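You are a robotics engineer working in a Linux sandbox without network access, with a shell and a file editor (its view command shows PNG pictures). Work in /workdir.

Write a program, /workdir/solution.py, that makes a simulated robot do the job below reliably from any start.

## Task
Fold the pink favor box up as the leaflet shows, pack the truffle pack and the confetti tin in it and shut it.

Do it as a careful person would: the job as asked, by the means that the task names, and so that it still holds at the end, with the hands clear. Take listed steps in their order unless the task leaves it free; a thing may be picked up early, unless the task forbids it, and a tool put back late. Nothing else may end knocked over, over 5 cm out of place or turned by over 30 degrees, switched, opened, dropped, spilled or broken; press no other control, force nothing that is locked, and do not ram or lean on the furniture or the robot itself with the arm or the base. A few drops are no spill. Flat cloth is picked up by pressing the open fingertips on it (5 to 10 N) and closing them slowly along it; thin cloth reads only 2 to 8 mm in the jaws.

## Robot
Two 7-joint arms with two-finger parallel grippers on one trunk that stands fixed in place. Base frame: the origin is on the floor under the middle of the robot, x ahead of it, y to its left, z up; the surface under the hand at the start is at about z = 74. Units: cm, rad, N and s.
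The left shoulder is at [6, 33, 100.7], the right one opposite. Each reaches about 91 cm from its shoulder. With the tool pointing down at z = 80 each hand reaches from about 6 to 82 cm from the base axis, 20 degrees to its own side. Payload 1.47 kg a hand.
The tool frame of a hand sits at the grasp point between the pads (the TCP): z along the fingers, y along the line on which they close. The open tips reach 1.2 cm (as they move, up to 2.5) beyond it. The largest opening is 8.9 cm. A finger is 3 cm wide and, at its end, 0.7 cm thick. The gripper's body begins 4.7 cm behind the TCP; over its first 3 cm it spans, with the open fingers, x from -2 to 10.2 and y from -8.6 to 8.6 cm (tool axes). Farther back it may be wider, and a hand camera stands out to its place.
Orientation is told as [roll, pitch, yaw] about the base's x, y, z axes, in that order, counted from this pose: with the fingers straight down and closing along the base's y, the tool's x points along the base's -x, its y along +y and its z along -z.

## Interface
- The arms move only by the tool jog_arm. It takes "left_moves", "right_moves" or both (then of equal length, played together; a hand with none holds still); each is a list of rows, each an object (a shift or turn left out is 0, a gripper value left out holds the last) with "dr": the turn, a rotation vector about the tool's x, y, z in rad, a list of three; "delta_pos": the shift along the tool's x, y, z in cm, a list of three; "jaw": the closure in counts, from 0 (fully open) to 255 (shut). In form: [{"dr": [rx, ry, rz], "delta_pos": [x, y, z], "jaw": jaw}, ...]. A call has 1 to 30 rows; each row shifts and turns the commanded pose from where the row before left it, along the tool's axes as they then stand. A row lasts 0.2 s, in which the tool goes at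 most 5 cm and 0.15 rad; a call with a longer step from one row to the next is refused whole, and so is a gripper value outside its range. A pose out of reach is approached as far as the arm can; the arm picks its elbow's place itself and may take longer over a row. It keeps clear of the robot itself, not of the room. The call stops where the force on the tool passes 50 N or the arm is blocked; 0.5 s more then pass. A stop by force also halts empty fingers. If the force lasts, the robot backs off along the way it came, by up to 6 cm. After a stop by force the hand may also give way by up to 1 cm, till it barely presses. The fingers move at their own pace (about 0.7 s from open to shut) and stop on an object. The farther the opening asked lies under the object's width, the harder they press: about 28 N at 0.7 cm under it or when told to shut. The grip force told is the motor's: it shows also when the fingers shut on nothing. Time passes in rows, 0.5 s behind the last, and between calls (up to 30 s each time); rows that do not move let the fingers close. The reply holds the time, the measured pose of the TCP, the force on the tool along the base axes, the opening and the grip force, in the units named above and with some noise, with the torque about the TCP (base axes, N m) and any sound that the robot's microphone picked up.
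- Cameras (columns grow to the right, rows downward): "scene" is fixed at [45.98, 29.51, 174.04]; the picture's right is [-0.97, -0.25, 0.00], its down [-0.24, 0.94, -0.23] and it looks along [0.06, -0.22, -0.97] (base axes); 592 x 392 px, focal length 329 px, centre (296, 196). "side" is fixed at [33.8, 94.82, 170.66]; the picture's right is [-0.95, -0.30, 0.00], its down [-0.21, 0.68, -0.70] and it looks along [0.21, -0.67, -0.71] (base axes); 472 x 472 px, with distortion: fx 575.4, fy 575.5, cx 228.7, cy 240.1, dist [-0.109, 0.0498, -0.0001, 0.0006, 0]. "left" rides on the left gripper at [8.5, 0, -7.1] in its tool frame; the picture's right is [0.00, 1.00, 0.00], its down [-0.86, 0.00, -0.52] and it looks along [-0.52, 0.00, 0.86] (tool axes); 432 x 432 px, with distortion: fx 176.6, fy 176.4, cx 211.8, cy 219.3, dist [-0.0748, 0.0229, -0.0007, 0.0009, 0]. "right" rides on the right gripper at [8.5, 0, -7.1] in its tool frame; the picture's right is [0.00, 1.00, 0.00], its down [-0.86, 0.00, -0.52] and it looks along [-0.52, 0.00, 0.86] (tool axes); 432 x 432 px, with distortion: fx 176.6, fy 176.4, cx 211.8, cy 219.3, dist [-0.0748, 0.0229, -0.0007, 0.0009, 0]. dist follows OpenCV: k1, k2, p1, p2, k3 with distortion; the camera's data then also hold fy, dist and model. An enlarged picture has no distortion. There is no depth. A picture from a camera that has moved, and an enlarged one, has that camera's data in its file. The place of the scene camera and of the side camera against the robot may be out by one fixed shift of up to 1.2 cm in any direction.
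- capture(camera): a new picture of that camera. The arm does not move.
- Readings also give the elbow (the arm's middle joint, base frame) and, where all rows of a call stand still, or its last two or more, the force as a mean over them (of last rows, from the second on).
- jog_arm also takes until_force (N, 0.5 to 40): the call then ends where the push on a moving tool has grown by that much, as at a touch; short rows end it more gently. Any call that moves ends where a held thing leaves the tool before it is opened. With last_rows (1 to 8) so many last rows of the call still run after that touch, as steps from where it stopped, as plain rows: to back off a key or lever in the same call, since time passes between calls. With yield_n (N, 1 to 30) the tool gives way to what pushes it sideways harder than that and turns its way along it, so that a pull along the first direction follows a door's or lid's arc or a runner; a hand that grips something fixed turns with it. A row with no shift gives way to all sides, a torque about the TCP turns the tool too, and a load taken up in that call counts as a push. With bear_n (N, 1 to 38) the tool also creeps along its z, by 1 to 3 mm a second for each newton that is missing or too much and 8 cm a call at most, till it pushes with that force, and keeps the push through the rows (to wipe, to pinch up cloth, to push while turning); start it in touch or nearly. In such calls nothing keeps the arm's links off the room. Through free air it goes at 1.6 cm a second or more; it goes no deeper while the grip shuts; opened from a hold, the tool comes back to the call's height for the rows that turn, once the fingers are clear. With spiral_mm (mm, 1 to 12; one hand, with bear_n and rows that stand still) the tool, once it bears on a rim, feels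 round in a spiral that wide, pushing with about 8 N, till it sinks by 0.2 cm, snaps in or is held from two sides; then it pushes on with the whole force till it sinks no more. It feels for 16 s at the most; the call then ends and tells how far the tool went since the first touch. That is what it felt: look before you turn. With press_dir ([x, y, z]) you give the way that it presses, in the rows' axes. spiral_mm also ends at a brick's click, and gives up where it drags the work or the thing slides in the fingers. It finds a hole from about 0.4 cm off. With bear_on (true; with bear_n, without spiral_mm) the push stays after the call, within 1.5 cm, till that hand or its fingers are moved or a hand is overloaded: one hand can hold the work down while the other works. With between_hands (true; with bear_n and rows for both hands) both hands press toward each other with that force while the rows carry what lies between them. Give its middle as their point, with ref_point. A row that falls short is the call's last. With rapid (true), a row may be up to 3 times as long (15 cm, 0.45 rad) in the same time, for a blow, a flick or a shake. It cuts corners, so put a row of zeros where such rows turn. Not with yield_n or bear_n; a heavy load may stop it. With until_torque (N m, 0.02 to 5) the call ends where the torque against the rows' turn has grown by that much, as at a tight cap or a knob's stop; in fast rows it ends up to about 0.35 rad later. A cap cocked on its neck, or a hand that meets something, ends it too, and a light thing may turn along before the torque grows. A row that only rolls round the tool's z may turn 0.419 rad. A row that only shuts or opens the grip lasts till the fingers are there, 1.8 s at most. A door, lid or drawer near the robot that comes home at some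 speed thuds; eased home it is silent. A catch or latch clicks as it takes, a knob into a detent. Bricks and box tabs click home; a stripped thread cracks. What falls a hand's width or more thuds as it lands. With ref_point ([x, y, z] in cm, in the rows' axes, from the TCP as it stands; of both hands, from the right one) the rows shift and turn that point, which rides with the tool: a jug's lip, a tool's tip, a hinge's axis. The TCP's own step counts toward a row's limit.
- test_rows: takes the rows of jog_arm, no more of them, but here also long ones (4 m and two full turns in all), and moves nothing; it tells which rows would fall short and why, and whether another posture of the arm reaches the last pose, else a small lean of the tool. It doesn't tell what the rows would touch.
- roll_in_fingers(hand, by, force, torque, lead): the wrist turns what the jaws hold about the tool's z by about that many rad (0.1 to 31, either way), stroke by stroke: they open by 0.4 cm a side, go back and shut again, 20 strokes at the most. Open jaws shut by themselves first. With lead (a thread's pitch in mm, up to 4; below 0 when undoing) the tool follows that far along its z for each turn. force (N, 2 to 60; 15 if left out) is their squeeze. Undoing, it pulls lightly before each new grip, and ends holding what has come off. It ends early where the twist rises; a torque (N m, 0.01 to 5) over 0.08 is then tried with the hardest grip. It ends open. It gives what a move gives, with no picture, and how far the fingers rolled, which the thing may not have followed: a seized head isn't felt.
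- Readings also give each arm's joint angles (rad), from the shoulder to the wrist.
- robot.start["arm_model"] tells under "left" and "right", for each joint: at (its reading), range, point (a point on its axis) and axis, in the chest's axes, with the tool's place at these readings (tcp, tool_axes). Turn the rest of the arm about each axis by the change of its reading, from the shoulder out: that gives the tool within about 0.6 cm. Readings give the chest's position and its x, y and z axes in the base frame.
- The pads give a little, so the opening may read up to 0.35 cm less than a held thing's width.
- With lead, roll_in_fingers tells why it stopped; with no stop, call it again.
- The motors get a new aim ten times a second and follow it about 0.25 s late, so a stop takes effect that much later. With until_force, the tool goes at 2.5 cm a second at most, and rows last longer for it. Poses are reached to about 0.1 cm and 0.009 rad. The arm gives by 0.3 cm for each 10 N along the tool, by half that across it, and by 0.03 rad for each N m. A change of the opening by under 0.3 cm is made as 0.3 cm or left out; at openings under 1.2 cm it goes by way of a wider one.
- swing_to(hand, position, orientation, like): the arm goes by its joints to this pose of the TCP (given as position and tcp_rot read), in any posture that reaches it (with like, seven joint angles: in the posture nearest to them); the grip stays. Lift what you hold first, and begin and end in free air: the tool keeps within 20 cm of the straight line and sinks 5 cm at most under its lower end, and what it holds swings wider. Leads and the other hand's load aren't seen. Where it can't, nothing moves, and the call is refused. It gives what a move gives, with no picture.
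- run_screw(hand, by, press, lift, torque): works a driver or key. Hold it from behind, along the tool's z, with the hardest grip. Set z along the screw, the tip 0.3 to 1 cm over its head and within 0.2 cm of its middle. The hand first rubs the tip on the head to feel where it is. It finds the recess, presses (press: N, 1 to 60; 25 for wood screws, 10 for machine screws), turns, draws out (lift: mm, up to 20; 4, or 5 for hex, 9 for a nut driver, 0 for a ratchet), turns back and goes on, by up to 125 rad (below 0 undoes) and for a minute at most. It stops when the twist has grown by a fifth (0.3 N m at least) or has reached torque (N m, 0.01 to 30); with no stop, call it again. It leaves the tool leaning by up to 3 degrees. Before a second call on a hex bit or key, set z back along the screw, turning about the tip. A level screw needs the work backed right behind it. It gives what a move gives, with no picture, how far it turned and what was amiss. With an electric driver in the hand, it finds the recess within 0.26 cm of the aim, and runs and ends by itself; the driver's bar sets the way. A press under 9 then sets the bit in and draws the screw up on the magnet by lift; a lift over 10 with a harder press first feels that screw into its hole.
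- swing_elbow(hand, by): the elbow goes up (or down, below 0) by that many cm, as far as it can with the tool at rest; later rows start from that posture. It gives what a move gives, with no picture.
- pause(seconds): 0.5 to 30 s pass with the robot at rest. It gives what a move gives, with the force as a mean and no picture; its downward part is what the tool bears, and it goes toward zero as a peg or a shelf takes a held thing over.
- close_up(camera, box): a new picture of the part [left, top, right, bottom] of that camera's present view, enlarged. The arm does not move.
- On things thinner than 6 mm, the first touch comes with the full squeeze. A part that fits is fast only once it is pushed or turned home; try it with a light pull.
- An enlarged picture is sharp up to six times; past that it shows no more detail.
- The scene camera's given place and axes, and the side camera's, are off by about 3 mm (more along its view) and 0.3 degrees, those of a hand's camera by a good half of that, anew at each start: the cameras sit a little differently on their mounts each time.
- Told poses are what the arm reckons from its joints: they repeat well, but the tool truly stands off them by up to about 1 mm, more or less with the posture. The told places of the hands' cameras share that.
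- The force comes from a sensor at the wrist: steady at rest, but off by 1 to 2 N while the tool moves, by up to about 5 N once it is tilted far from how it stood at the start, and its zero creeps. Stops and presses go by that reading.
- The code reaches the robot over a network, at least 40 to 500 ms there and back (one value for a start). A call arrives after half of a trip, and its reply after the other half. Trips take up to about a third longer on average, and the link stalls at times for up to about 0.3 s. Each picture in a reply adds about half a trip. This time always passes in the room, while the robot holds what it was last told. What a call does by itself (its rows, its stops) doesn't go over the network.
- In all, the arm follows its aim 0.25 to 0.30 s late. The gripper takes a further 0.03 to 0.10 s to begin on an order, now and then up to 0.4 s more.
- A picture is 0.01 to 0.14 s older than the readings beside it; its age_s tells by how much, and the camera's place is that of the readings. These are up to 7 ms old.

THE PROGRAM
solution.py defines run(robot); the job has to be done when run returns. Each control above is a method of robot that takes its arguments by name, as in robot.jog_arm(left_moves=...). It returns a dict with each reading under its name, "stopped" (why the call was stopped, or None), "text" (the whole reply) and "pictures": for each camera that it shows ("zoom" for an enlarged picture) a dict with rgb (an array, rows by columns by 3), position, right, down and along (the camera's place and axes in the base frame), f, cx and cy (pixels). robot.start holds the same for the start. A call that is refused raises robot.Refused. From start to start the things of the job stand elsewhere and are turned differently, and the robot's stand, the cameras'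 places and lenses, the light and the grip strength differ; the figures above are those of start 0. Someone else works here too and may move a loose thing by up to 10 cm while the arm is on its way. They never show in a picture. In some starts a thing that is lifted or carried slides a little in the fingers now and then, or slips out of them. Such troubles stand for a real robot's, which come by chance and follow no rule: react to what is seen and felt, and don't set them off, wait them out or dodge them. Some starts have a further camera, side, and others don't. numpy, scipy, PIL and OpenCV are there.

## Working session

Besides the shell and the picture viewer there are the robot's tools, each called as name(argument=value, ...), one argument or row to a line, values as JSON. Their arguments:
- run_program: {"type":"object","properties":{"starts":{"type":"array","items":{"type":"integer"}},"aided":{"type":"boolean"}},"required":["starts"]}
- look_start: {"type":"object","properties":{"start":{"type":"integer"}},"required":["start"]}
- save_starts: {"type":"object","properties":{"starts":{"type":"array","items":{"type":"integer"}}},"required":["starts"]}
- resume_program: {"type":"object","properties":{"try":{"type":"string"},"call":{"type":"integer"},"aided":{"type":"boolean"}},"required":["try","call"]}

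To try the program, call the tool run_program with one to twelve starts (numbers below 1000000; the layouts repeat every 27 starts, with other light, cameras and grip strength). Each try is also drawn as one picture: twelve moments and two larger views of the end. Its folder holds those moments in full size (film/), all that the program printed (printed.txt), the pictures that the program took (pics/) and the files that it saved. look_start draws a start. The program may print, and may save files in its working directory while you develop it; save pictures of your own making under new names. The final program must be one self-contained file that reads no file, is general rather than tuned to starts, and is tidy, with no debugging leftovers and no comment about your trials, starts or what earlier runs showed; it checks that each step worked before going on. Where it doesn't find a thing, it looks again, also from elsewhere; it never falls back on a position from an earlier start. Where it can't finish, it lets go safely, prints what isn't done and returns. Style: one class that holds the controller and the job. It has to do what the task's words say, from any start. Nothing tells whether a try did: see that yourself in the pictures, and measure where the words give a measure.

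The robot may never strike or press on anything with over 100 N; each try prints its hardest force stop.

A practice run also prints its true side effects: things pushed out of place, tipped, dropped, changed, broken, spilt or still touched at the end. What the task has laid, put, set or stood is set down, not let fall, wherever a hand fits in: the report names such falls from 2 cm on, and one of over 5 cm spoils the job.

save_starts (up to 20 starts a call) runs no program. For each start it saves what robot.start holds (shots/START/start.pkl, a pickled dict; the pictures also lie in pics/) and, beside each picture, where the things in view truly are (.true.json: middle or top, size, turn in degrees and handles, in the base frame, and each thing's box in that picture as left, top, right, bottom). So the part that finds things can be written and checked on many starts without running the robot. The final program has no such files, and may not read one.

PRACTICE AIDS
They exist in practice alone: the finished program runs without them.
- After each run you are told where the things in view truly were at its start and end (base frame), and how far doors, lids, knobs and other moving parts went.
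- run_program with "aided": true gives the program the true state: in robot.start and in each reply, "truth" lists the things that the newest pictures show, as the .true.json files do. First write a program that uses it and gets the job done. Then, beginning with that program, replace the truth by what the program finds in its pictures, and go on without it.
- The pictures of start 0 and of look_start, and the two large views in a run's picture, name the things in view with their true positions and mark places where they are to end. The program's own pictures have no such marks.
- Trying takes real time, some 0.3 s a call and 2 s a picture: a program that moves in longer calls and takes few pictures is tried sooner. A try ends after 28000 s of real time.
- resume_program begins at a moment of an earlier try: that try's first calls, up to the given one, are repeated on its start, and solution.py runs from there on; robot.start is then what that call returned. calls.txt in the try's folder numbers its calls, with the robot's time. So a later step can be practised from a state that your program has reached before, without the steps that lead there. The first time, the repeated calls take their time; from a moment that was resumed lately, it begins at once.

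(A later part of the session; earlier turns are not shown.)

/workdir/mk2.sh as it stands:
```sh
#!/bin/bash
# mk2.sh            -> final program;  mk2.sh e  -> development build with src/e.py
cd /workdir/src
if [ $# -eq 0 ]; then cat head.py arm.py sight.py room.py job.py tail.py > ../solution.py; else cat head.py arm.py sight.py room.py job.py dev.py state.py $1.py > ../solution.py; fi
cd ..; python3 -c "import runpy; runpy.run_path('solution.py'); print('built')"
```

```bash
cd /workdir && sed -n 420,604p src/job.py; cat src/tail.py; cat src/dev.py src/e.py; cat lg.sh res.py
```

```text
        """Pinch the front wall and rock the tray about the back crease, so that the lid comes to rest off the table."""
        def wall(tilt, width=0.0):
            spin = turn('x', -tilt)
            return self.place(BACK_CREASE + spin @ ((0, -6.33, 2.9) - BACK_CREASE), spin @ stance(0, 180, 20), width)
        self.travel(self.fore, wall(0, 3.0))
        if self.move({self.fore: wall(0, 3.0)}, step=0.5, until_force=5):
            raise Trouble('the fingers missed the front wall')
        self.move({self.fore: wall(0)}, step=0.6)
        if self.opening(self.fore) < 0.3:
            raise Trouble('the fingers missed the front wall')
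        self.move({self.fore: [wall(degrees * t) for t in 1 - np.abs(np.linspace(-1, 1, 15))]}, step=1.0)
        self.folds['back'] = max(self.folds['back'], degrees / 3)

    def fold_back(self):
        """Raise the back wall with the lid, then lay them down again for the wings and the flap to be bent."""
        fore, aft = self.fore, self.aft

        def chain(angle, side, radius=20.8):
            return self.place(BACK_CREASE + radius * ray(angle) + side * 0.7 * ray(angle + 90),
                              stance(0, 90, 35 if side < 0 else 20))
        self.rock_tray(42)
        self.travel(aft, self.place((0, 33, 0), stance(0, 90, 35)))
        self.move({aft: [self.place((0, 32, 1.2), stance(0, 90, 35)), chain(5, -1)]}, step=2)
        self.move({aft: [chain(a, -1) for a in np.linspace(5, 94, 12)[1:]]}, step=1.5)
        self.move({aft: [chain(a, -1) for a in np.linspace(94, 40, 8)[1:]]}, step=2.5)
        self.move({aft: [chain(40, -1, 27), chain(68, 1, 27), chain(68, 1)]})
        self.move({aft: [chain(a, 1) for a in np.linspace(68, 0, 10)[1:]]}, step=1.5)
        self.folds['back'] = 0.0
        self.bent.add('back')
        self.touch[aft] = self.shifted(aft, 0.3 * UP)
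        self.let_go(fore)

    def fold_lid(self):
        self.stand_by(self.aft)
        self.folds['base'] = 0.0
        self.locate(self.fore, ['back'], above=(0, 8))
        if 'back' not in self.bent:
            self.fold_back()
        self.hold(self.fore, (0, 16.5), -90, lean=35)
        self.folds.update(base=max(self.folds['back'], 8.0), back=0.0)
        self.let_go(self.aft)
        self.locate(self.aft, ['base', 'flap', *WINGS], above=(0, 17))
        for name in ('flap', *WINGS):
            self.crease(self.aft, name)
        self.stand_by(self.aft)
        self.unhold(self.fore)
        self.folds.update(base=0.0, back=self.folds['base'])
        self.locate(self.fore, ['back'], above=(0, 8))
        self.rock_tray(42)
        self.let_go(self.fore)

    # Packing and shutting

    def in_tray(self, name):
        return np.all(np.abs(self.local(np.array([*self.items[name][0], 0]))[:2]) < (8.0, 6.3))

    def pack(self, name):
        """Set an item on its seat; one that ends too near the front wall is rocked toward the back."""
        hand = self.find(name)
        if not self.in_tray(name):
            if self.best_grasp(hand, name)[1][0]:
                self.park(name, spaced(self.zone(self.box, [rectangle(-9, 9, -7, 28)])) < 7)
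            self.locate(hand, ['back'], above=(0, 6))
            hand = self.find(name)
            yaw = self.box[2] + 90 * self.mirror - 90 - (name == TIN) * (90 if hand == 'left' else -90)
            self.bring(hand, name, *self.best_grasp(hand, name), self.world(SEATS[name])[:2], yaw)
        for attempt in range(3):
            seen, *self.items[name] = self.spot(self.locate(hand, ['back'], above=(0, 2)), name, FLOOR)
            if not (seen and self.in_tray(name)):
                raise Trouble(f'the {name} is not in the box')
            middle, yaw = self.items[name]
            if attempt == 2 or self.local(footprint(name, yaw) + (*middle, 0))[:, 1].min() > FRONT_LIMITS[name]:
                return
            hand = self.fore
            self.stand_by(self.aft)
            self.rock_tray(42)
            self.let_go(hand)

    def shut(self):
        """Push the lid over with the aft hand while the fore hand backs the front wall and then tucks the flap in."""
        fore, aft = self.fore, self.aft

        def knee(wall):
            return BACK_CREASE + 5.69 * ray(wall)

        def lid(wall, top, along=10.0, lean=35, sink=0.0):
            return self.against(knee(wall) + along * ray(wall + top), ray(wall + top - 90), stance(0, 90, lean), -sink)

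        def flap(top, bend, along=3.4, gap=0.0):
            return self.against(knee(90) + 12.32 * ray(90 + top) + along * ray(90 + top + bend), ray(top + bend),
                                stance(0, -90, 45), gap)

        def stop(gap, height=3.6):
            return self.against(np.array([0, -6.67, height]), ray(180), stance(0, -90, 58), gap)
        self.stand_by(aft)
        self.locate(fore, ['back', 'lid'], above=(0, 8))
        self.travel(fore, stop(3))
        self.move({fore: stop(2)})
        self.move({fore: stop(0)}, step=0.5)
        self.travel(aft, self.place((0, 30, 0), stance(0, 90, 35)))
        self.move({aft: [self.place((0, 28, 1.2), stance(0, 90, 35)), lid(6, 0)]}, step=2)
        self.move({aft: [lid(a, 0) for a in np.linspace(6, 88, 10)[1:]]}, step=1.5)
        self.move({aft: [lid(90, 10), lid(90, 20, 8.5, 40), lid(90, 30, 6.5, 40), lid(90, 42, 5, 40),
                         lid(90, 50, 5, 37), lid(90, 58, 5, 35)]}, step=0.8)
        self.move({fore: stop(1)}, step=0.3)
        self.move({fore: [stop(6), stop(6, 13), flap(58, 55, gap=1.0)]}, step=2)
        self.move({fore: [flap(58, 75), flap(58, 95), flap(58, 114)]}, step=0.5)
        for top, bend, along in ((63, 114, 3.4), (68, 113, 3.4), (74, 112, 2.2)):
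            self.move({fore: flap(top, bend, along), aft: lid(90, top, 5, 35, 0.1)}, step=0.3)
        self.move({fore: self.shifted(fore, (0, -2.5, 1))}, step=0.5)
        self.move({fore: self.shifted(fore, (0, -6, 5))})
        self.move({aft: [lid(90, top, 5, 30, 0.15) for top in (84, 90)]}, step=0.3)
        self.move({aft: self.shifted(aft, (0, 0.5, 1.5))}, step=0.3)
        self.folds.update(back=50.0, lid=45.0)
        self.stand_by(fore)
        if not self.is_shut(aft):
            raise Trouble('the lid has not stayed shut')
        self.stand_by(aft)

    def is_shut(self, hand):
        pictures = [self.look(hand, (-13, y), 29, lean=35) for y in (5, -3)]
        former = self.box, dict(self.folds)
        self.folds.update({name: 90.0 for name in PANELS}, base=0.0, back=85.0, lid=95.0, flap=85.0)
        self.fit(pictures, reaches=(2.0, 1.2, 0.8))
        for name in ('back', 'lid'):
            self.gauge(pictures[0], name)
        if self.fit(pictures, ['back', 'lid']) > 0.55 and self.folds['back'] + self.folds['lid'] > 168:
            return True
        self.set_frame(former[0])
        self.folds = former[1]
        return False

    # The job

    def let_go(self, hand):
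        """Set down or loosen what the hand has, draw it back along its fingers and take it up."""
        if hand in self.touch:
            return self.unhold(hand)
        if any(self.holds(hand, name) for name in ITEMS):
            self.move({hand: self.shifted(hand, -self.aimed_tip(hand)[2] * UP)}, step=0.4, until_force=3)
        if self.reading[hand + '_grip_force'] > 1.5 and self.opening(hand) > 0.2:
            self.move({hand: self.shifted(hand, width=min(self.opening(hand) + 1.6, OPEN))}, step=0.6)
        if self.aimed_tip(hand)[2] < TRAVEL - 1:
            self.move({hand: self.shifted(hand, -5 * self.aim[hand][1][:, 2] @ self.axes)}, step=1.0)
            self.rise(hand)

    def unwind(self, hand):
        """Where an arm gets no farther at its joints' limits, turn its last joint back as the hand goes up."""
        angles = np.array(self.reading[hand + '_joint angles'])
        axis = self.linkage(hand, angles)[3][-1]
        position, rotation, width = self.shifted(hand, 3 * UP)
        self.move({hand: (position, Rot.from_rotvec(-0.15 * angles[-1] * axis).as_matrix() @ rotation, width)}, step=1.0)

    def retreat(self, hand):
        for _ in range(4):
            if self.attempt(self.let_go, hand):
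                return self.attempt(self.stand_by, hand)
            self.attempt(self.unwind, hand)

    def attempt(self, action, *arguments):
        try:
            action(*arguments)
            return True
        except (Trouble, self.robot.Refused) as trouble:
            print('Trouble:', trouble)
            return False

    def steps(self):
        return [('laying the blank out', self.lay_out), ('the sides', self.fold_sides), ('the ears', self.fold_ears),
                ('the front wall', self.fold_front), ('its tabs', self.lock_front),
                ('the back wall, wings and flap', self.fold_lid),
                *((f'packing the {name}', lambda name=name: self.pack(name)) for name in ITEMS), ('shutting', self.shut)]

    def run(self):
        steps = self.steps()
        for index, (_, step) in enumerate(steps):
            for _ in range(4):
                if self.attempt(step):
                    break
                for hand in sorted(HANDS, key=self.touch.__contains__):
                    self.retreat(hand)
            else:
                print('Not done:', '; '.join(text for text, _ in steps[index:]))
                return
        print('The box is folded, packed and shut.')


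def run(robot):
    BoxPacker(robot).run()


np.set_printoptions(suppress=True, precision=2, linewidth=160)


import builtins, json
JOINTS = open('joints.txt', 'a')
LOG = open('log.txt', 'a')


def print(*a):
    text = ' '.join(map(str, a))
    LOG.write(text + '\n'); LOG.flush()
    if text.startswith(('Trouble', 'Not done', 'The box')):
        builtins.print(text[:110])


class Dev(BoxPacker):
    def __init__(self, robot):
        self.truth, self.shown, self.count = {}, {}, 0
        if 'arm_model' not in robot.start:
            robot.start.update(MODEL)
        super().__init__(robot)
        self.note(robot.start)

    def note(self, reply):
        for line in re.findall('heard:.*', reply.get('text', '')):
            print('      SOUND', line[:100])
        if reply.get('stopped') and 'as much as' not in reply['stopped']:
            print('      STOP', reply['stopped'][:150])
        if 'out of reach' in reply.get('text', ''):
            print('      REACH', reply['text'][:300])
        if 'left_joint angles' in reply:
            import inspect
            st = [f.function for f in inspect.stack(0)[1:7] if f.function not in ('note', 'move', 'go', 'attempt', 'run')]
            JOINTS.write(f"{reply['time_s']} {'<'.join(st)} {json.dumps([reply[h + '_joint angles'] for h in HANDS] + [np.round(reply[h + '_contact_force'], 1).tolist() for h in HANDS], separators=(',', ':'))}\n"); JOINTS.flush()
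        for thing in reply.get('truth') or []:
            self.truth[thing['name']] = thing
        return super().note(reply)

    def picture(self, camera, *a):
        p = super().picture(camera, *a)
        self.count += 1
        import pickle
        pickle.dump(dict(camera=camera, truth=self.truth, box=self.box, folds=self.folds, mounts=self.mounts, t=self.reading['time_s']), open('m%03d.pkl' % self.count, 'wb'))
        return p

    def fit(self, *a, **k):
        self.met = super().fit(*a, **k)
        return self.met

    def locate(self, hand, loose=(), *a, **k):
        n = self.count
        p = super().locate(hand, loose, *a, **k)
        self.show(f"see#{self.count - 1}{'!' * (self.count - n - 1)} {self.met:.2f} " + ' '.join(f"{''.join(w[0] for w in x.split()).upper()}={self.folds[x]:.0f}" for x in loose))
        return p

    def take(self, hand, name, camera, grasp, *a):
        print(f"   take {name[:3]} at {self.items[name][0]} true {self.truth.get(name, {}).get('centre')} cam {camera:.0f} {grasp}")
        return super().take(hand, name, camera, grasp, *a)

    def insist(self, hand, waypoint):
        super().insist(hand, waypoint)
        self.show(f'peak F {np.round(self.force(hand))}', hand if 'pink favor box' in self.truth else None)

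    def is_shut(self, hand):
        r = super().is_shut(hand)
        self.show(f"shut? {r} {self.met:.2f} B={self.folds['back']:.0f} L={self.folds['lid']:.0f}")
        return r

    def spot(self, picture, name, height=0.0):
        r = super().spot(picture, name, height)
        if height:
            t = self.truth.get(name, {})
            print(f"   spot {name[:3]} h {height:.1f} {r[0]} at {self.local(np.array([*r[1], 74]))[:2]} {r[2]:.0f} true {self.local(np.array(t.get('centre', (0, 0, 0))))} {t.get('yaw')} tilt {t.get('tilt')}")
        return r

    def restore(self, blob):
        import pickle, zlib, base64
        state = pickle.loads(zlib.decompress(base64.b64decode(blob)))
        self.__dict__.update(state)
        self.set_frame(self.box)

    def calibrate(self):
        super().calibrate()
        self.show(f'calibrated {self.met:.2f} pose {self.box} edge {self.edge} end {self.end}')

    def steps(self):
        def logged(text, step):
            def go():
                import pickle
                pickle.dump({k: getattr(self, k) for k in ('box', 'folds', 'mounts', 'items', 'edge', 'end', 'bare', 'clicks', 'width', 'arms', 'chest', 'bent')}, open('s_%s.pkl' % text.split()[-1], 'wb'))
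                print(f"{self.reading['time_s']:.0f}s == {text}")
                step()
            return go
        return [(t, logged(t, s)) for t, s in super().steps()][self.part]

    part = slice(None)

    def true_pose(self):
        b = self.truth['pink favor box']
        return np.array([*b['centre'][:2], b['yaw']])

    def state(self):
        if 'pink favor box' not in self.truth:
            return ''
        short = lambda n: ''.join(w[0] for w in n[15:].split()) + ('d' if n.endswith(' lid') else '')
        new = {k: v['now'] for k, v in sorted(self.truth.items()) if 'now' in v and abs(v['now'] - self.shown.get(k, 0)) > 0.9}
        self.shown.update(new)
        d = self.box - self.true_pose(); d[2] = (d[2] + 180) % 360 - 180
        return ' '.join(f'{short(k)}={v:.0f}' for k, v in new.items()) + f" err {d} tilt {self.truth['pink favor box']['tilt']}"

    def show(self, label, cam=None):
        if cam:
            self.picture(cam)
        print(f"{self.reading['time_s']:.0f}s {label}: {self.state()}")

    def feel(self, label, hand):
        p, r = self.pose(hand)
        print(f"   {label} {hand} tip {self.local(p + r[:, 2] * tip_reach(self.opening(hand)))} F {self.force(hand)} w {self.opening(hand)}")

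MODEL = {'arm_model': {'left': {'at': [-0.4597, 0.132, -0.245, 1.6343, 0.034, 1.3811, 2.4333], 'range': [[-3.0543, 3.0543], [-2.0246, 2.0595], [-3.0543, 3.0543], [-0.0524, 3.159], [-3.0543, 3.0543], [-1.6581, 3.1067], [-3.0543, 3.0543]], 'point': [[6.0, 33.0, 0.0], [6.0, 33.0, 0.0], [9.45, 34.71, 29.05], [13.41, 38.09, 28.38], [40.22, 60.75, 29.47], [40.22, 60.75, 29.47], [45.98, 65.68, 19.75]], 'axis': [[0.0, 0.0, -1.0], [-0.4437, 0.8962, 0.0], [-0.1179, -0.0584, -0.9913], [-0.646, 0.7627, 0.0319], [-0.7452, -0.6391, 0.1902], [-0.6512, 0.7589, -0.0014], [0.0004, 0.0022, 1.0]], 'tcp': [45.98, 65.64, 4.77], 'tool_axes': [[-1.0, -0.001, 0.0004], [-0.001, 1.0, -0.0022], [-0.0004, -0.0022, -1.0]]}, 'right': {'at': [1.3643, -0.6206, -0.7952, 2.1543, -0.4313, 1.4615, -2.4194], 'range': [[-3.0543, 3.0543], [-2.0246, 2.0595], [-3.0543, 3.0543], [-0.0524, 3.159], [-3.0543, 3.0543], [-1.6581, 3.1067], [-3.0543, 3.0543]], 'point': [[6.0, -33.0, 0.0], [6.0, -33.0, 0.0], [2.51, -49.68, 23.84], [6.79, -47.52, 25.97], [35.06, -26.95, 29.26], [35.06, -26.95, 29.26], [40.77, -21.93, 19.56]], 'axis': [[0.0, 0.0, 1.0], [-0.9788, 0.2049, 0.0], [-0.1192, -0.5692, 0.8135], [-0.5663, 0.712, 0.4152], [0.7463, 0.6567, -0.1085], [-0.6607, 0.7507, -0.0005], [0.0007, 0.0, -1.0]], 'tcp': [40.78, -21.93, 4.58], 'tool_axes': [[-1.0, 0.0005, -0.0007], [0.0005, 1.0, 0.0], [0.0007, 0.0, -1.0]]}}, 'chest position': [0.01, -0.0, 100.71]}


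def run(robot):
    j = Dev(robot); j.run()
#!/bin/bash
# lg.sh <run prefix> [grep pattern]
for d in /workdir/runs/$1*; do echo "--- $(basename $d)"; if [ -n "$2" ]; then grep -E "$2" $d/log.txt | cut -c1-170; else cut -c1-170 $d/log.txt; fi; done
# res.py <run> <step word>: writes src/state.py, prints the call to resume from
import sys,glob,pickle,zlib,base64,re,numpy as np
d=glob.glob(f'/workdir/runs/{sys.argv[1]}*')[0]; s=pickle.load(open(f'{d}/s_{sys.argv[2]}.pkl','rb'))
t=[float(l.split('s ==')[0]) for l in open(d+'/log.txt') if ' == ' in l and l.split()[-1]==sys.argv[2]][-1]
calls=[(int(l.split()[0]),float(l.split()[1])) for l in open(d+'/calls.txt') if l[0].isdigit()]
print(d.split('/')[-1],[c for c in calls if abs(c[1]-t)<0.7])
open('/workdir/src/state.py','w').write('\nSTATE = %r\n'%base64.b64encode(zlib.compress(pickle.dumps(s,2))).decode())
```

```bash
cd /workdir && ./mk2.sh e && cp -r src src_064
```

```text
built
```

run_program(
  starts=[3,5,7,10,11,14],
  aided=true,
)

```text
start 3: the program ran to its end; ended at 1056 s after 552 calls; force stops 0; side effects: none; picture: runs/064_start3/film.png
truly, at the start (base frame, cm): pink favor box middle [59.1, -5.1, 74.1], turned -8.0 degrees; truffle pack middle [59.4, -32.6, 74.9], turned 9.0 degrees; pink favor box inside top [59.2, -5.0, 74.3], turned -8.0 degrees; confetti tin middle [74.6, 31.2, 74.9], turned -76.0 degrees; pink favor box lid flap middle [62.9, 21.7, 74.1], turned to -0.0 degrees (shut 90.0, open 0.0); pink favor box lid middle [61.7, 13.2, 74.1], turned to -0.0 degrees (shut 90.0, open 0.0); pink favor box left lid wing middle [51.5, 14.9, 74.1], turned to 0.0 degrees (shut 90.0, open 0.0); pink favor box right lid wing middle [71.9, 12.1, 74.1], turned to 0.0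 degrees (shut 90.0, open 0.0); pink favor box inner wall middle [56.9, -20.8, 74.1], turned to -0.0 degrees (shut 90.0, open 0.0); pink favor box wall top middle [57.4, -17.7, 74.1], turned to -0.0 degrees (shut 90.0, open 0.0); pink favor box back wall middle [60.5, 4.3, 74.1], turned to -0.0 degrees (shut 90.0, open 0.0); pink favor box left front ear middle [46.5, -12.7, 74.1], turned to -0.0 degrees (shut 90.0, open 0.0); coupe glass middle [59.1, -41.6, 78.4], turned -90.0 degrees; pink favor box front wall middle [57.8, -14.6, 74.1], turned to -0.0 degrees (shut 90.0, open 0.0); pink favor box left back ear middle [49.0, 5.6, 74.1], turned to 0.0 degrees (shut 90.0, open 0.0); pink favor box right back ear middle [71.8, 2.4, 74.1], turned to 0.0 degrees (shut 90.0, open 0.0)
truly, at the end (base frame, cm): pink favor box middle [52.7, 0.4, 74.1], turned -1.0 degrees; truffle pack middle [52.8, 3.6, 75.2], turned -2.0 degrees; confetti tin middle [52.6, -1.7, 75.2], turned -168.0 degrees; coupe glass middle [51.0, -58.3, 78.4], turned -90.0 degrees; coupe glass middle [56.5, -51.5, 78.4], turned -90.0 degrees; coupe glass middle [59.1, -41.6, 78.4], turned -90.0 degrees
truly, parts that move: pink favor box lid flap turns from 90 (shut) to 0 (open) degrees: -0 at the start, -0 to 117.8 on the way, 87.8 at the end; pink favor box lid turns from 90 (shut) to 0 (open) degrees: -0 at the start, -0.3 to 92 on the way, 92 at the end; pink favor box left lid wing turns from 90 (shut) to 0 (open) degrees: 0 at the start, 0 to 156 on the way, 92.6 at the end; pink favor box right lid wing turns from 90 (shut) to 0 (open) degrees: 0 at the start, 0 to 159.1 on the way, 92 at the end; pink favor box inner wall turns from 90 (shut) to 0 (open) degrees: -0 at the start, -0.3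 to 108.7 on the way, 98.8 at the end; pink favor box wall top turns from 90 (shut) to 0 (open) degrees: -0 at the start, -0.1 to 96.9 on the way, 80.4 at the end; pink favor box back wall turns from 90 (shut) to 0 (open) degrees: -0 at the start, -0.1 to 90.4 on the way, 87.8 at the end; pink favor box left front ear turns from 90 (shut) to 0 (open) degrees: -0 at the start, -27.9 to 143.7 on the way, 89.6 at the end
The box is folded, packed and shut.

start 5: the program ran to its end; ended at 1368 s after 567 calls; force stops 0; side effects: none; picture: runs/064_start5/film.png
truly, at the start (base frame, cm): pink favor box middle [60.8, 7.9, 74.1], turned 15.0 degrees; truffle pack middle [47.8, -25.4, 74.9], turned -167.0 degrees; pink favor box inside top [60.7, 8.0, 74.3], turned 15.0 degrees; confetti tin middle [79.6, 30.7, 74.9], turned -95.0 degrees; pink favor box left front ear middle [52.0, -4.0, 74.1], turned to -0.0 degrees (shut 90.0, open 0.0); pink favor box left side middle [49.6, 4.9, 74.1], turned to 0.0 degrees (shut 90.0, open 0.0); coupe glass middle [54.0, -36.7, 78.4], turned -90.0 degrees; pink favor box inner wall middle [64.8, -7.5, 74.2], turned to -0.0 degrees (shut 90.0, open 0.0); pink favor box wall top middle [64.0, -4.4, 74.2], turned to -0.0 degrees (shut 90.0, open 0.0); pink favor box front wall middle [63.2, -1.3, 74.1], turned to 0.0 degrees (shut 90.0, open 0.0); pink favor box left back ear middle [47.3, 13.9, 74.1], turned to 0.0 degrees (shut 90.0, open 0.0); coupe glass middle [69.3, -36.2, 78.4], turned -90.0 degrees; coupe glass middle [51.5, -46.5, 78.4], turned -90.0 degrees; coupe glass middle [61.9, -43.1, 78.4], turned -90.0 degrees; pink favor box back wall middle [58.3, 17.1, 74.1], turned to 0.0 degrees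 (shut 90.0, open 0.0); pink favor box right front ear middle [74.3, 1.9, 74.1], turned to -0.0 degrees (shut 90.0, open 0.0)
truly, at the end (base frame, cm): pink favor box middle [56.1, 1.2, 74.1], turned 0.0 degrees; truffle pack middle [56.0, 4.6, 75.2], turned -180.0 degrees; pink favor box inside top [56.1, 1.4, 74.3], turned 0.0 degrees; confetti tin middle [56.1, -0.9, 75.2], turned 175.0 degrees; coupe glass middle [46.0, -53.3, 78.4], turned -90.0 degrees; coupe glass middle [51.5, -46.5, 78.4], turned -90.0 degrees; coupe glass middle [54.0, -36.7, 78.4], turned -90.0 degrees
truly, parts that move: pink favor box left front ear turns from 90 (shut) to 0 (open) degrees: -0 at the start, -64.2 to 143.6 on the way, 89.6 at the end; pink favor box left side turns from 90 (shut) to 0 (open) degrees: 0 at the start, 0 to 156.8 on the way, 89.3 at the end; pink favor box inner wall turns from 90 (shut) to 0 (open) degrees: -0 at the start, -0 to 108.9 on the way, 97.9 at the end; pink favor box wall top turns from 90 (shut) to 0 (open) degrees: -0 at the start, -0.1 to 97.2 on the way, 81.3 at the end; pink favor box front wall turns from 90 (shut) to 0 (open) degrees: 0 at the start, 0 to 90.4 on the way, 89.6 at the end; pink favor box left back ear turns from 90 (shut) to 0 (open) degrees: 0 at the start, -64.1 to 143.5 on the way, 89.7 at the end; pink favor box back wall turns from 90 (shut) to 0 (open) degrees: 0 at the start, -0.1 to 90.4 on the way, 87.8 at the end; pink favor box right front ear turns from 90 (shut) to 0 (open) degrees: -0 at the start, -27.9 to 142.9 on the way, 89.6 at the end
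The box is folded, packed and shut.

start 7: the program ran to its end; ended at 1214 s after 611 calls; force stops 0; side effects: none; picture: runs/064_start7/film.png
truly, at the start (base frame, cm): pink favor box middle [52.1, -7.3, 74.1], turned 10.0 degrees; truffle pack middle [76.3, -34.2, 74.9], turned 9.0 degrees; pink favor box inside top [52.0, -7.1, 74.3], turned 10.0 degrees; confetti tin middle [59.7, 28.1, 74.9], turned -141.0 degrees; pink favor box lid flap middle [47.5, 19.4, 74.1], turned to -0.0 degrees (shut 90.0, open 0.0); pink favor box lid middle [48.9, 11.0, 74.1], turned to -0.0 degrees (shut 90.0, open 0.0); pink favor box left lid wing middle [38.7, 9.5, 74.1], turned to 0.0 degrees (shut 90.0, open 0.0); coupe glass middle [46.0, -63.3, 78.4], turned -90.0 degrees; pink favor box back wall middle [50.5, 2.1, 74.1], turned to -0.0 degrees (shut 90.0, open 0.0); pink favor box right lid wing middle [59.0, 13.0, 74.1], turned to 0.0 degrees (shut 90.0, open 0.0); pink favor box left back ear middle [39.2, -0.1, 74.1], turned to 0.0 degrees (shut 90.0, open 0.0); coupe glass middle [51.5, -56.5, 78.4], turned -90.0 degrees; pink favor box right back ear middle [61.8, 3.8, 74.1], turned to 0.0 degrees (shut 90.0, open 0.0); pink favor box left side middle [40.7, -9.2, 74.1], turned to -0.0 degrees (shut 90.0, open 0.0); coupe glass middle [54.1, -46.7, 78.4], turned -90.0 degrees; pink favor box right side middle [63.4, -5.3, 74.1], turned to -0.0 degrees (shut 90.0, open 0.0)
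truly, at the end (base frame, cm): pink favor box middle [55.7, 0.1, 74.1], turned -1.0 degrees; truffle pack middle [55.6, 3.4, 75.2], turned -1.0 degrees; pink favor box inside top [55.7, 0.3, 74.3], turned -1.0 degrees; confetti tin middle [55.7, -2.1, 75.2], turned 128.0 degrees; coupe glass middle [46.0, -63.3, 78.4], turned -90.0 degrees; coupe glass middle [51.5, -56.5, 78.4], turned -90.0 degrees; coupe glass middle [54.1, -46.7, 78.4], turned -90.0 degrees; coupe glass middle [61.9, -53.1, 78.4], turned -90.0 degrees
truly, parts that move: pink favor box lid flap turns from 90 (shut) to 0 (open) degrees: -0 at the start, -0 to 118.8 on the way, 88.2 at the end; pink favor box lid turns from 90 (shut) to 0 (open) degrees: -0 at the start, -3 to 91.6 on the way, 91.6 at the end; pink favor box left lid wing turns from 90 (shut) to 0 (open) degrees: 0 at the start, 0 to 166.6 on the way, 97.3 at the end; pink favor box back wall turns from 90 (shut) to 0 (open) degrees: -0 at the start, -0.3 to 90.4 on the way, 87.8 at the end; pink favor box right lid wing turns from 90 (shut) to 0 (open) degrees: 0 at the start, 0 to 157.5 on the way, 92.3 at the end; pink favor box left back ear turns from 90 (shut) to 0 (open) degrees: 0 at the start, -58.4 to 145.1 on the way, 89.7 at the end; pink favor box right back ear turns from 90 (shut) to 0 (open) degrees: 0 at the start, -21.7 to 145.1 on the way, 89.7 at the end; pink favor box left side turns from 90 (shut) to 0 (open) degrees: -0 at the start, -0 to 155.1 on the way, 89.2 at the end
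The box is folded, packed and shut.

start 10: the program ran to its end; ended at 1125 s after 579 calls; force stops 0; side effects: none; picture: runs/064_start10/film.png
truly, at the start (base frame, cm): pink favor box middle [60.8, -2.4, 74.1], turned -4.0 degrees; truffle pack middle [57.4, -31.9, 74.9], turned 21.0 degrees; pink favor box inside top [60.8, -2.3, 74.3], turned -4.0 degrees; confetti tin middle [56.8, 33.0, 74.9], turned 157.0 degrees; pink favor box left front ear middle [48.6, -10.9, 74.1], turned to -0.0 degrees (shut 90.0, open 0.0); pink favor box left lid wing middle [51.8, 17.1, 74.1], turned to 0.0 degrees (shut 90.0, open 0.0); pink favor box left back ear middle [49.9, 7.6, 74.1], turned to 0.0 degrees (shut 90.0, open 0.0); pink favor box inner wall middle [59.7, -18.3, 74.1], turned to -0.0 degrees (shut 90.0, open 0.0); pink favor box wall top middle [59.9, -15.1, 74.1], turned to -0.0 degrees (shut 90.0, open 0.0); pink favor box left side middle [49.3, -1.6, 74.1], turned to -0.0 degrees (shut 90.0, open 0.0); pink favor box front wall middle [60.1, -11.9, 74.1], turned to -0.0 degrees (shut 90.0, open 0.0); pink favor box lid middle [62.0, 16.0, 74.1], turned to -0.0 degrees (shut 90.0, open 0.0); pink favor box lid flap middle [62.6, 24.6, 74.1], turned to -0.0 degrees (shut 90.0, open 0.0); coupe glass middle [59.1, -41.6, 78.4], turned -90.0 degrees; pink favor box back wall middle [61.4, 7.1, 74.1], turned to -0.0 degrees (shut 90.0, open 0.0); pink favor box right front ear middle [71.6, -12.5, 74.1], turned to -0.0 degrees (shut 90.0, open 0.0)
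truly, at the end (base frame, cm): pink favor box middle [52.9, 0.3, 74.1], turned 0.0 degrees; truffle pack middle [52.8, 3.6, 75.2], turned 0.0 degrees; pink favor box inside top [52.9, 0.4, 74.3], turned 0.0 degrees; confetti tin middle [53.0, -1.9, 75.2], turned 68.0 degrees; coupe glass middle [51.0, -58.3, 78.4], turned -90.0 degrees; coupe glass middle [56.5, -51.5, 78.4], turned -90.0 degrees; coupe glass middle [59.1, -41.6, 78.4], turned -90.0 degrees
truly, parts that move: pink favor box left front ear turns from 90 (shut) to 0 (open) degrees: -0 at the start, -27.9 to 144.4 on the way, 89.6 at the end; pink favor box left lid wing turns from 90 (shut) to 0 (open) degrees: 0 at the start, -0.1 to 157.6 on the way, 93.3 at the end; pink favor box left back ear turns from 90 (shut) to 0 (open) degrees: 0 at the start, -27.9 to 144.2 on the way, 89.7 at the end; pink favor box inner wall turns from 90 (shut) to 0 (open) degrees: -0 at the start, -0 to 108.7 on the way, 98.7 at the end; pink favor box wall top turns from 90 (shut) to 0 (open) degrees: -0 at the start, -0.1 to 97 on the way, 80.5 at the end; pink favor box left side turns from 90 (shut) to 0 (open) degrees: -0 at the start, -0.3 to 146.3 on the way, 89.2 at the end; pink favor box front wall turns from 90 (shut) to 0 (open) degrees: -0 at the start, -0 to 91.1 on the way, 89.6 at the end; pink favor box lid turns from 90 (shut) to 0 (open) degrees: -0 at the start, -0.2 to 91.2 on the way, 91.2 at the end
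The box is folded, packed and shut.

start 11: the program ran to its end; ended at 1212 s after 663 calls; force stops 1, the hardest at 55 N; side effects: none; picture: runs/064_start11/film.png
truly, at the start (base frame, cm): pink favor box middle [51.9, -8.0, 74.1], turned -22.0 degrees; truffle pack middle [78.0, -32.1, 74.9], turned -22.0 degrees; pink favor box inside top [52.0, -7.9, 74.3], turned -22.0 degrees; confetti tin middle [59.9, 27.5, 74.9], turned -50.0 degrees; coupe glass middle [46.0, -63.3, 78.4], turned -90.0 degrees; coupe glass middle [51.5, -56.5, 78.4], turned -90.0 degrees; coupe glass middle [54.1, -46.7, 78.4], turned -90.0 degrees; coupe glass middle [61.9, -53.1, 78.4], turned -90.0 degrees; coupe glass middle [51.4, -90.3, 78.4], turned -90.0 degrees; drip tray middle [62.5, -73.5, 74.9], turned -90.0 degrees
truly, at the end (base frame, cm): pink favor box middle [55.0, -1.4, 74.1], turned -17.0 degrees; truffle pack middle [56.0, 1.8, 75.2], turned -18.0 degrees; pink favor box inside top [55.1, -1.2, 74.3], turned -17.0 degrees; confetti tin middle [54.4, -3.4, 75.2], turned -154.0 degrees; coupe glass middle [46.0, -63.3, 78.4], turned -90.0 degrees; coupe glass middle [51.5, -56.5, 78.4], turned -90.0 degrees; coupe glass middle [54.1, -46.7, 78.4], turned -90.0 degrees; coupe glass middle [61.9, -53.1, 78.4], turned -90.0 degrees
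truly, parts that move: pink favor box left side turns from 90 (shut) to 0 (open) degrees: -0 at the start, -0 to 155.6 on the way, 89.2 at the end; pink favor box left back ear turns from 90 (shut) to 0 (open) degrees: 0 at the start, -60 to 144.7 on the way, 89.7 at the end; pink favor box back wall turns from 90 (shut) to 0 (open) degrees: -0 at the start, -0.1 to 90.4 on the way, 87.8 at the end; pink favor box left front ear turns from 90 (shut) to 0 (open) degrees: -0 at the start, -60 to 143.7 on the way, 89.6 at the end; pink favor box left lid wing turns from 90 (shut) to 0 (open) degrees: 0 at the start, 0 to 157.8 on the way, 93.7 at the end; pink favor box front wall turns from 90 (shut) to 0 (open) degrees: -0 at the start, -0 to 90.4 on the way, 89.6 at the end; pink favor box lid turns from 90 (shut) to 0 (open) degrees: -0 at the start, -0.4 to 91.9 on the way, 91.9 at the end; pink favor box wall top turns from 90 (shut) to 0 (open) degrees: -0 at the start, -0.1 to 97.3 on the way, 81.1 at the end
Trouble: the arm was stopped in row 12 (left hand): the force on the tool passed its limit at 55 N (the readin
The box is folded, packed and shut.

start 14: the program ran to its end; ended at 1146 s after 575 calls; force stops 0; side effects: none; picture: runs/064_start14/film.png
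truly, at the start (base frame, cm): pink favor box middle [59.9, -7.4, 74.1], turned 19.0 degrees; truffle pack middle [47.4, -28.2, 74.9], turned -1.0 degrees; pink favor box inside top [59.8, -7.2, 74.3], turned 19.0 degrees; confetti tin middle [61.9, 32.8, 74.9], turned 71.0 degrees; pink favor box left front ear middle [51.9, -19.8, 74.1], turned to -0.0 degrees (shut 90.0, open 0.0); pink favor box left side middle [49.0, -11.1, 74.1], turned to -0.0 degrees (shut 90.0, open 0.0); coupe glass middle [54.1, -41.7, 78.4], turned -90.0 degrees; pink favor box left back ear middle [46.0, -2.3, 74.1], turned to 0.0 degrees (shut 90.0, open 0.0); pink favor box front wall middle [62.9, -16.4, 74.1], turned to -0.0 degrees (shut 90.0, open 0.0); pink favor box wall top middle [63.9, -19.4, 74.1], turned to -0.0 degrees (shut 90.0, open 0.0); pink favor box inner wall middle [64.9, -22.4, 74.1], turned to -0.0 degrees (shut 90.0, open 0.0); pink favor box back wall middle [56.8, 1.6, 74.1], turned to -0.0 degrees (shut 90.0, open 0.0); pink favor box left lid wing middle [44.1, 7.2, 74.1], turned to 0.0 degrees (shut 90.0, open 0.0); coupe glass middle [51.5, -51.5, 78.4], turned -90.0 degrees; coupe glass middle [61.9, -48.1, 78.4], turned -90.0 degrees; coupe glass middle [69.3, -41.2, 78.4], turned -90.0 degrees
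truly, at the end (base frame, cm): pink favor box middle [56.2, -0.4, 74.1], turned 1.0 degrees; truffle pack middle [56.1, 2.8, 75.2], turned 1.0 degrees; pink favor box inside top [56.2, -0.2, 74.3], turned 1.0 degrees; coupe glass middle [46.0, -58.3, 78.4], turned -90.0 degrees; coupe glass middle [51.5, -51.5, 78.4], turned -90.0 degrees; coupe glass middle [54.1, -41.7, 78.4], turned -90.0 degrees; coupe glass middle [61.9, -48.1, 78.4], turned -90.0 degrees
truly, parts that move: pink favor box left front ear turns from 90 (shut) to 0 (open) degrees: -0 at the start, -61.5 to 143 on the way, 89.6 at the end; pink favor box left side turns from 90 (shut) to 0 (open) degrees: -0 at the start, -0 to 155.9 on the way, 89.3 at the end; pink favor box left back ear turns from 90 (shut) to 0 (open) degrees: 0 at the start, -61.4 to 144.8 on the way, 89.5 at the end; pink favor box front wall turns from 90 (shut) to 0 (open) degrees: -0 at the start, -0 to 90.4 on the way, 89.6 at the end; pink favor box wall top turns from 90 (shut) to 0 (open) degrees: -0 at the start, -0.1 to 96.8 on the way, 80.7 at the end; pink favor box inner wall turns from 90 (shut) to 0 (open) degrees: -0 at the start, -0 to 109.3 on the way, 98.5 at the end; pink favor box back wall turns from 90 (shut) to 0 (open) degrees: -0 at the start, -0.1 to 90.4 on the way, 87.8 at the end; pink favor box left lid wing turns from 90 (shut) to 0 (open) degrees: 0 at the start, 0 to 156.4 on the way, 93.4 at the end
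The box is folded, packed and shut.
```

```bash
cd /workdir && ./lg.sh 064_start11 && ./lg.sh 064_start14 "spot|take|Trouble|STOP|==|shut"
```

```text
--- 064_start11
0s == laying the blank out
17s see#1 1.00 :  err [-0.31 -0.17  0.42] tilt 0
   take con at [59.9  27.37] true [59.9, 27.5, 74.9] cam 0 (0.0, 15)
61s see#6 1.00 :  err [-0.25 -0.21  0.45] tilt 0
88s see#7 1.00 :  err [ 0.06 -0.23 -0.1 ] tilt 0
118s calibrated 0.98 pose [55.14 -0.08 -1.99] edge 38.25 end 34.5:  err [ 0.04 -0.08  0.01] tilt 0
118s == the sides
124s see#14 1.00 FS=-1 NS=-1:  err [ 0.05 -0.1  -0.03] tilt 0
141s see#15 0.91 FS=-1 NS=-2:  err [ 0.02 -0.08  0.16] tilt 0
183s peak F [ 4.  5. 12.]: rbe=-21 rfe=-21 rs=144 err [ 0.22 -0.08 -0.84] tilt 0
222s see#17 0.91 FS=86 FFE=-14 FBE=-13: rbe=-13 rfe=-13 rs=88 err [-0.01 -0.11  0.38] tilt 0
262s peak F [-7.  1.  5.]: lbe=-8 lfe=-8 ls=139 err [-0.81  0.19  2.38] tilt 0
300s see#19 0.91 NS=80 NFE=1 NBE=-0: lbe=-1 lfe=-1 ls=83 err [ 0.02 -0.04 -0.37] tilt 0
312s peak F [-1. -1.  6.]: lbe=-58 lfe=-58 ls=154 err [ 0.02 -0.04 -0.37] tilt 0
350s see#21 0.91 NS=89 NFE=-32 NBE=-31: lbe=-31 lfe=-31 ls=92 err [ 0.   -0.15 -0.5 ] tilt 0
359s == the ears
375s see#22 0.97 FS=86 NS=88 FBE=-13 NBE=-31:  err [ 0.03 -0.09  0.18] tilt 0
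429s see#23 0.97 FS=80 NS=84 FBE=86 NBE=78: lbe=82 ls=87 rbe=82 rs=82 err [ 0.04 -0.09  0.17] tilt 0
455s see#24 0.87 FS=80 NS=85 FFE=-14 NFE=-32:  err [-0.04 -0.11 -0.02] tilt 0
509s see#25 0.87 FS=82 NS=83 FFE=81 NFE=79: lfe=82 ls=86 rfe=82 rs=83 err [-0.03 -0.13 -0.01] tilt 0
514s == the front wall
535s see#26 0.84 FS=82 NS=83 F=-1 I=1:  err [ 0.03 -0.13  0.06] tilt 0
575s see#27 0.83 FS=80 NS=81 F=34 I=-4: fw=33 iw=3 ls=84 rs=82 wt=11 err [ 0.05 -0.17 -0.04] tilt 0
      STOP stopped in row 11 (right hand): the held thing left the tool; the commanded pose is now the measured one
644s == its tabs
651s see#28 0.97 : fw=90 iw=101 lfe=90 ls=91 rfe=90 rs=90 wt=78 err [-0.14 -0.02 -0.02] tilt 0
      SOUND heard: click, click
672s == the back wall, wings and flap
677s see#29 0.98 B=0: iw=99 wt=80 err [-0.08 -0.07  0.13] tilt 0
745s see#30 0.72 B=8 F=2 FW=2 NW=0: bw=6 ls=89 rs=89 err [-0.02 -0.07 -0.02] tilt 6
786s peak F [0. 3. 1.]: lf=118 err [-0.02 -0.07 -0.02] tilt 6
796s see#32 0.67 F=63: lf=66 err [ 0.03 -0.1   0.03] tilt 6
834s peak F [ 1. -1.  2.]: rlw=158 err [ 0.03 -0.1   0.03] tilt 6
851s see#34 0.65 FW=91: rlw=94 err [ 0.03 -0.09  0.05] tilt 6
      STOP stopped in row 12 (left hand): the force on the tool passed its limit at 55 N (the readings are from after the stop); the commanded pose is now the me
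Trouble: the arm was stopped in row 12 (left hand): the force on the tool passed its limit at 55 N (the readings are from after the stop); the commanded pose is now the m
902s == the back wall, wings and flap
907s see#35 0.86 B=10: bw=9 llw=36 ld=2 err [-0.04 -0.06  0.5 ] tilt 0
929s see#36 0.69 B=11 F=63 FW=91 NW=22: ld=0 err [-0.05 -0.08 -0.02] tilt 10
999s peak F [ 1. -1.  3.]: llw=157 err [ 0.05 -0.08 -0.02] tilt 10
1016s see#38 0.67 NW=90: llw=94 err [ 0.04 -0.08 -0.03] tilt 10
1029s see#39 0.92 B=11: ld=2 err [-0.   -0.08  0.13] tilt 0
1050s == packing the truffle pack
1059s see#41 0.90 B=18: bw=15 ld=3 err [-0.   -0.11 -0.05] tilt 0
   take tru at [ 78.09 -32.08] true [78.0, -32.1, 74.9] cam -21 (0.0, 15)
1097s see#44 0.92 B=18:  err [-0.03 -0.13 -0.04] tilt 0
   spot tru h 0.3 True at [-0.04  3.51] -19 true [0.01 3.49 1.2 ] -18.0 tilt 0
1097s == packing the confetti tin
1108s see#46 0.91 B=18:  err [ 0.   -0.11 -0.02] tilt 0
   take con at [70.86 29.92] true [70.8, 30.0, 74.9] cam 0 (0.0, 15)
1152s see#49 0.93 B=18:  err [-0.01 -0.15 -0.06] tilt 0
   spot con h 0.3 True at [-0.05 -1.94] 0 true [-0.11 -1.97  1.2 ] -154.0 tilt 0
1152s == shutting
1160s see#50 0.89 B=19 L=-2:  err [-0.05 -0.11 -0.08] tilt 0
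1208s shut? True 0.84 B=83 L=91: bw=88 lbe=90 ld=92 lf=88 rbe=90 err [-0.07 -0.24 -0.02] tilt 0
The box is folded, packed and shut.
--- 064_start14
0s == laying the blank out
   take con at [61.7 32.6] true [61.9, 32.8, 74.9] cam 0 (0.0, 15)
120s == the sides
371s == the ears
536s == the front wall
666s == its tabs
693s == the back wall, wings and flap
976s == packing the truffle pack
   take tru at [ 47.34 -28.27] true [47.4, -28.2, 74.9] cam -2 (0.0, 15)
   spot tru h 0.3 True at [-0.09  3.39] 1 true [-0.17  3.38  1.2 ] 1.0 tilt 0
1024s == packing the confetti tin
   take con at [68.2  34.96] true [68.2, 35.0, 74.9] cam 0 (0.0, 15)
   spot con h 0.3 True at [-0.01 -1.95] 0 true [-0.1  -2.03  1.2 ] -18.0 tilt 0
1080s == shutting
1141s shut? True 0.76 B=83 L=95: bw=88 lbe=90 ld=92 lf=88 rbe=90 err [-0.01 -0.3  -0.85] tilt 0
The box is folded, packed and shut.
```

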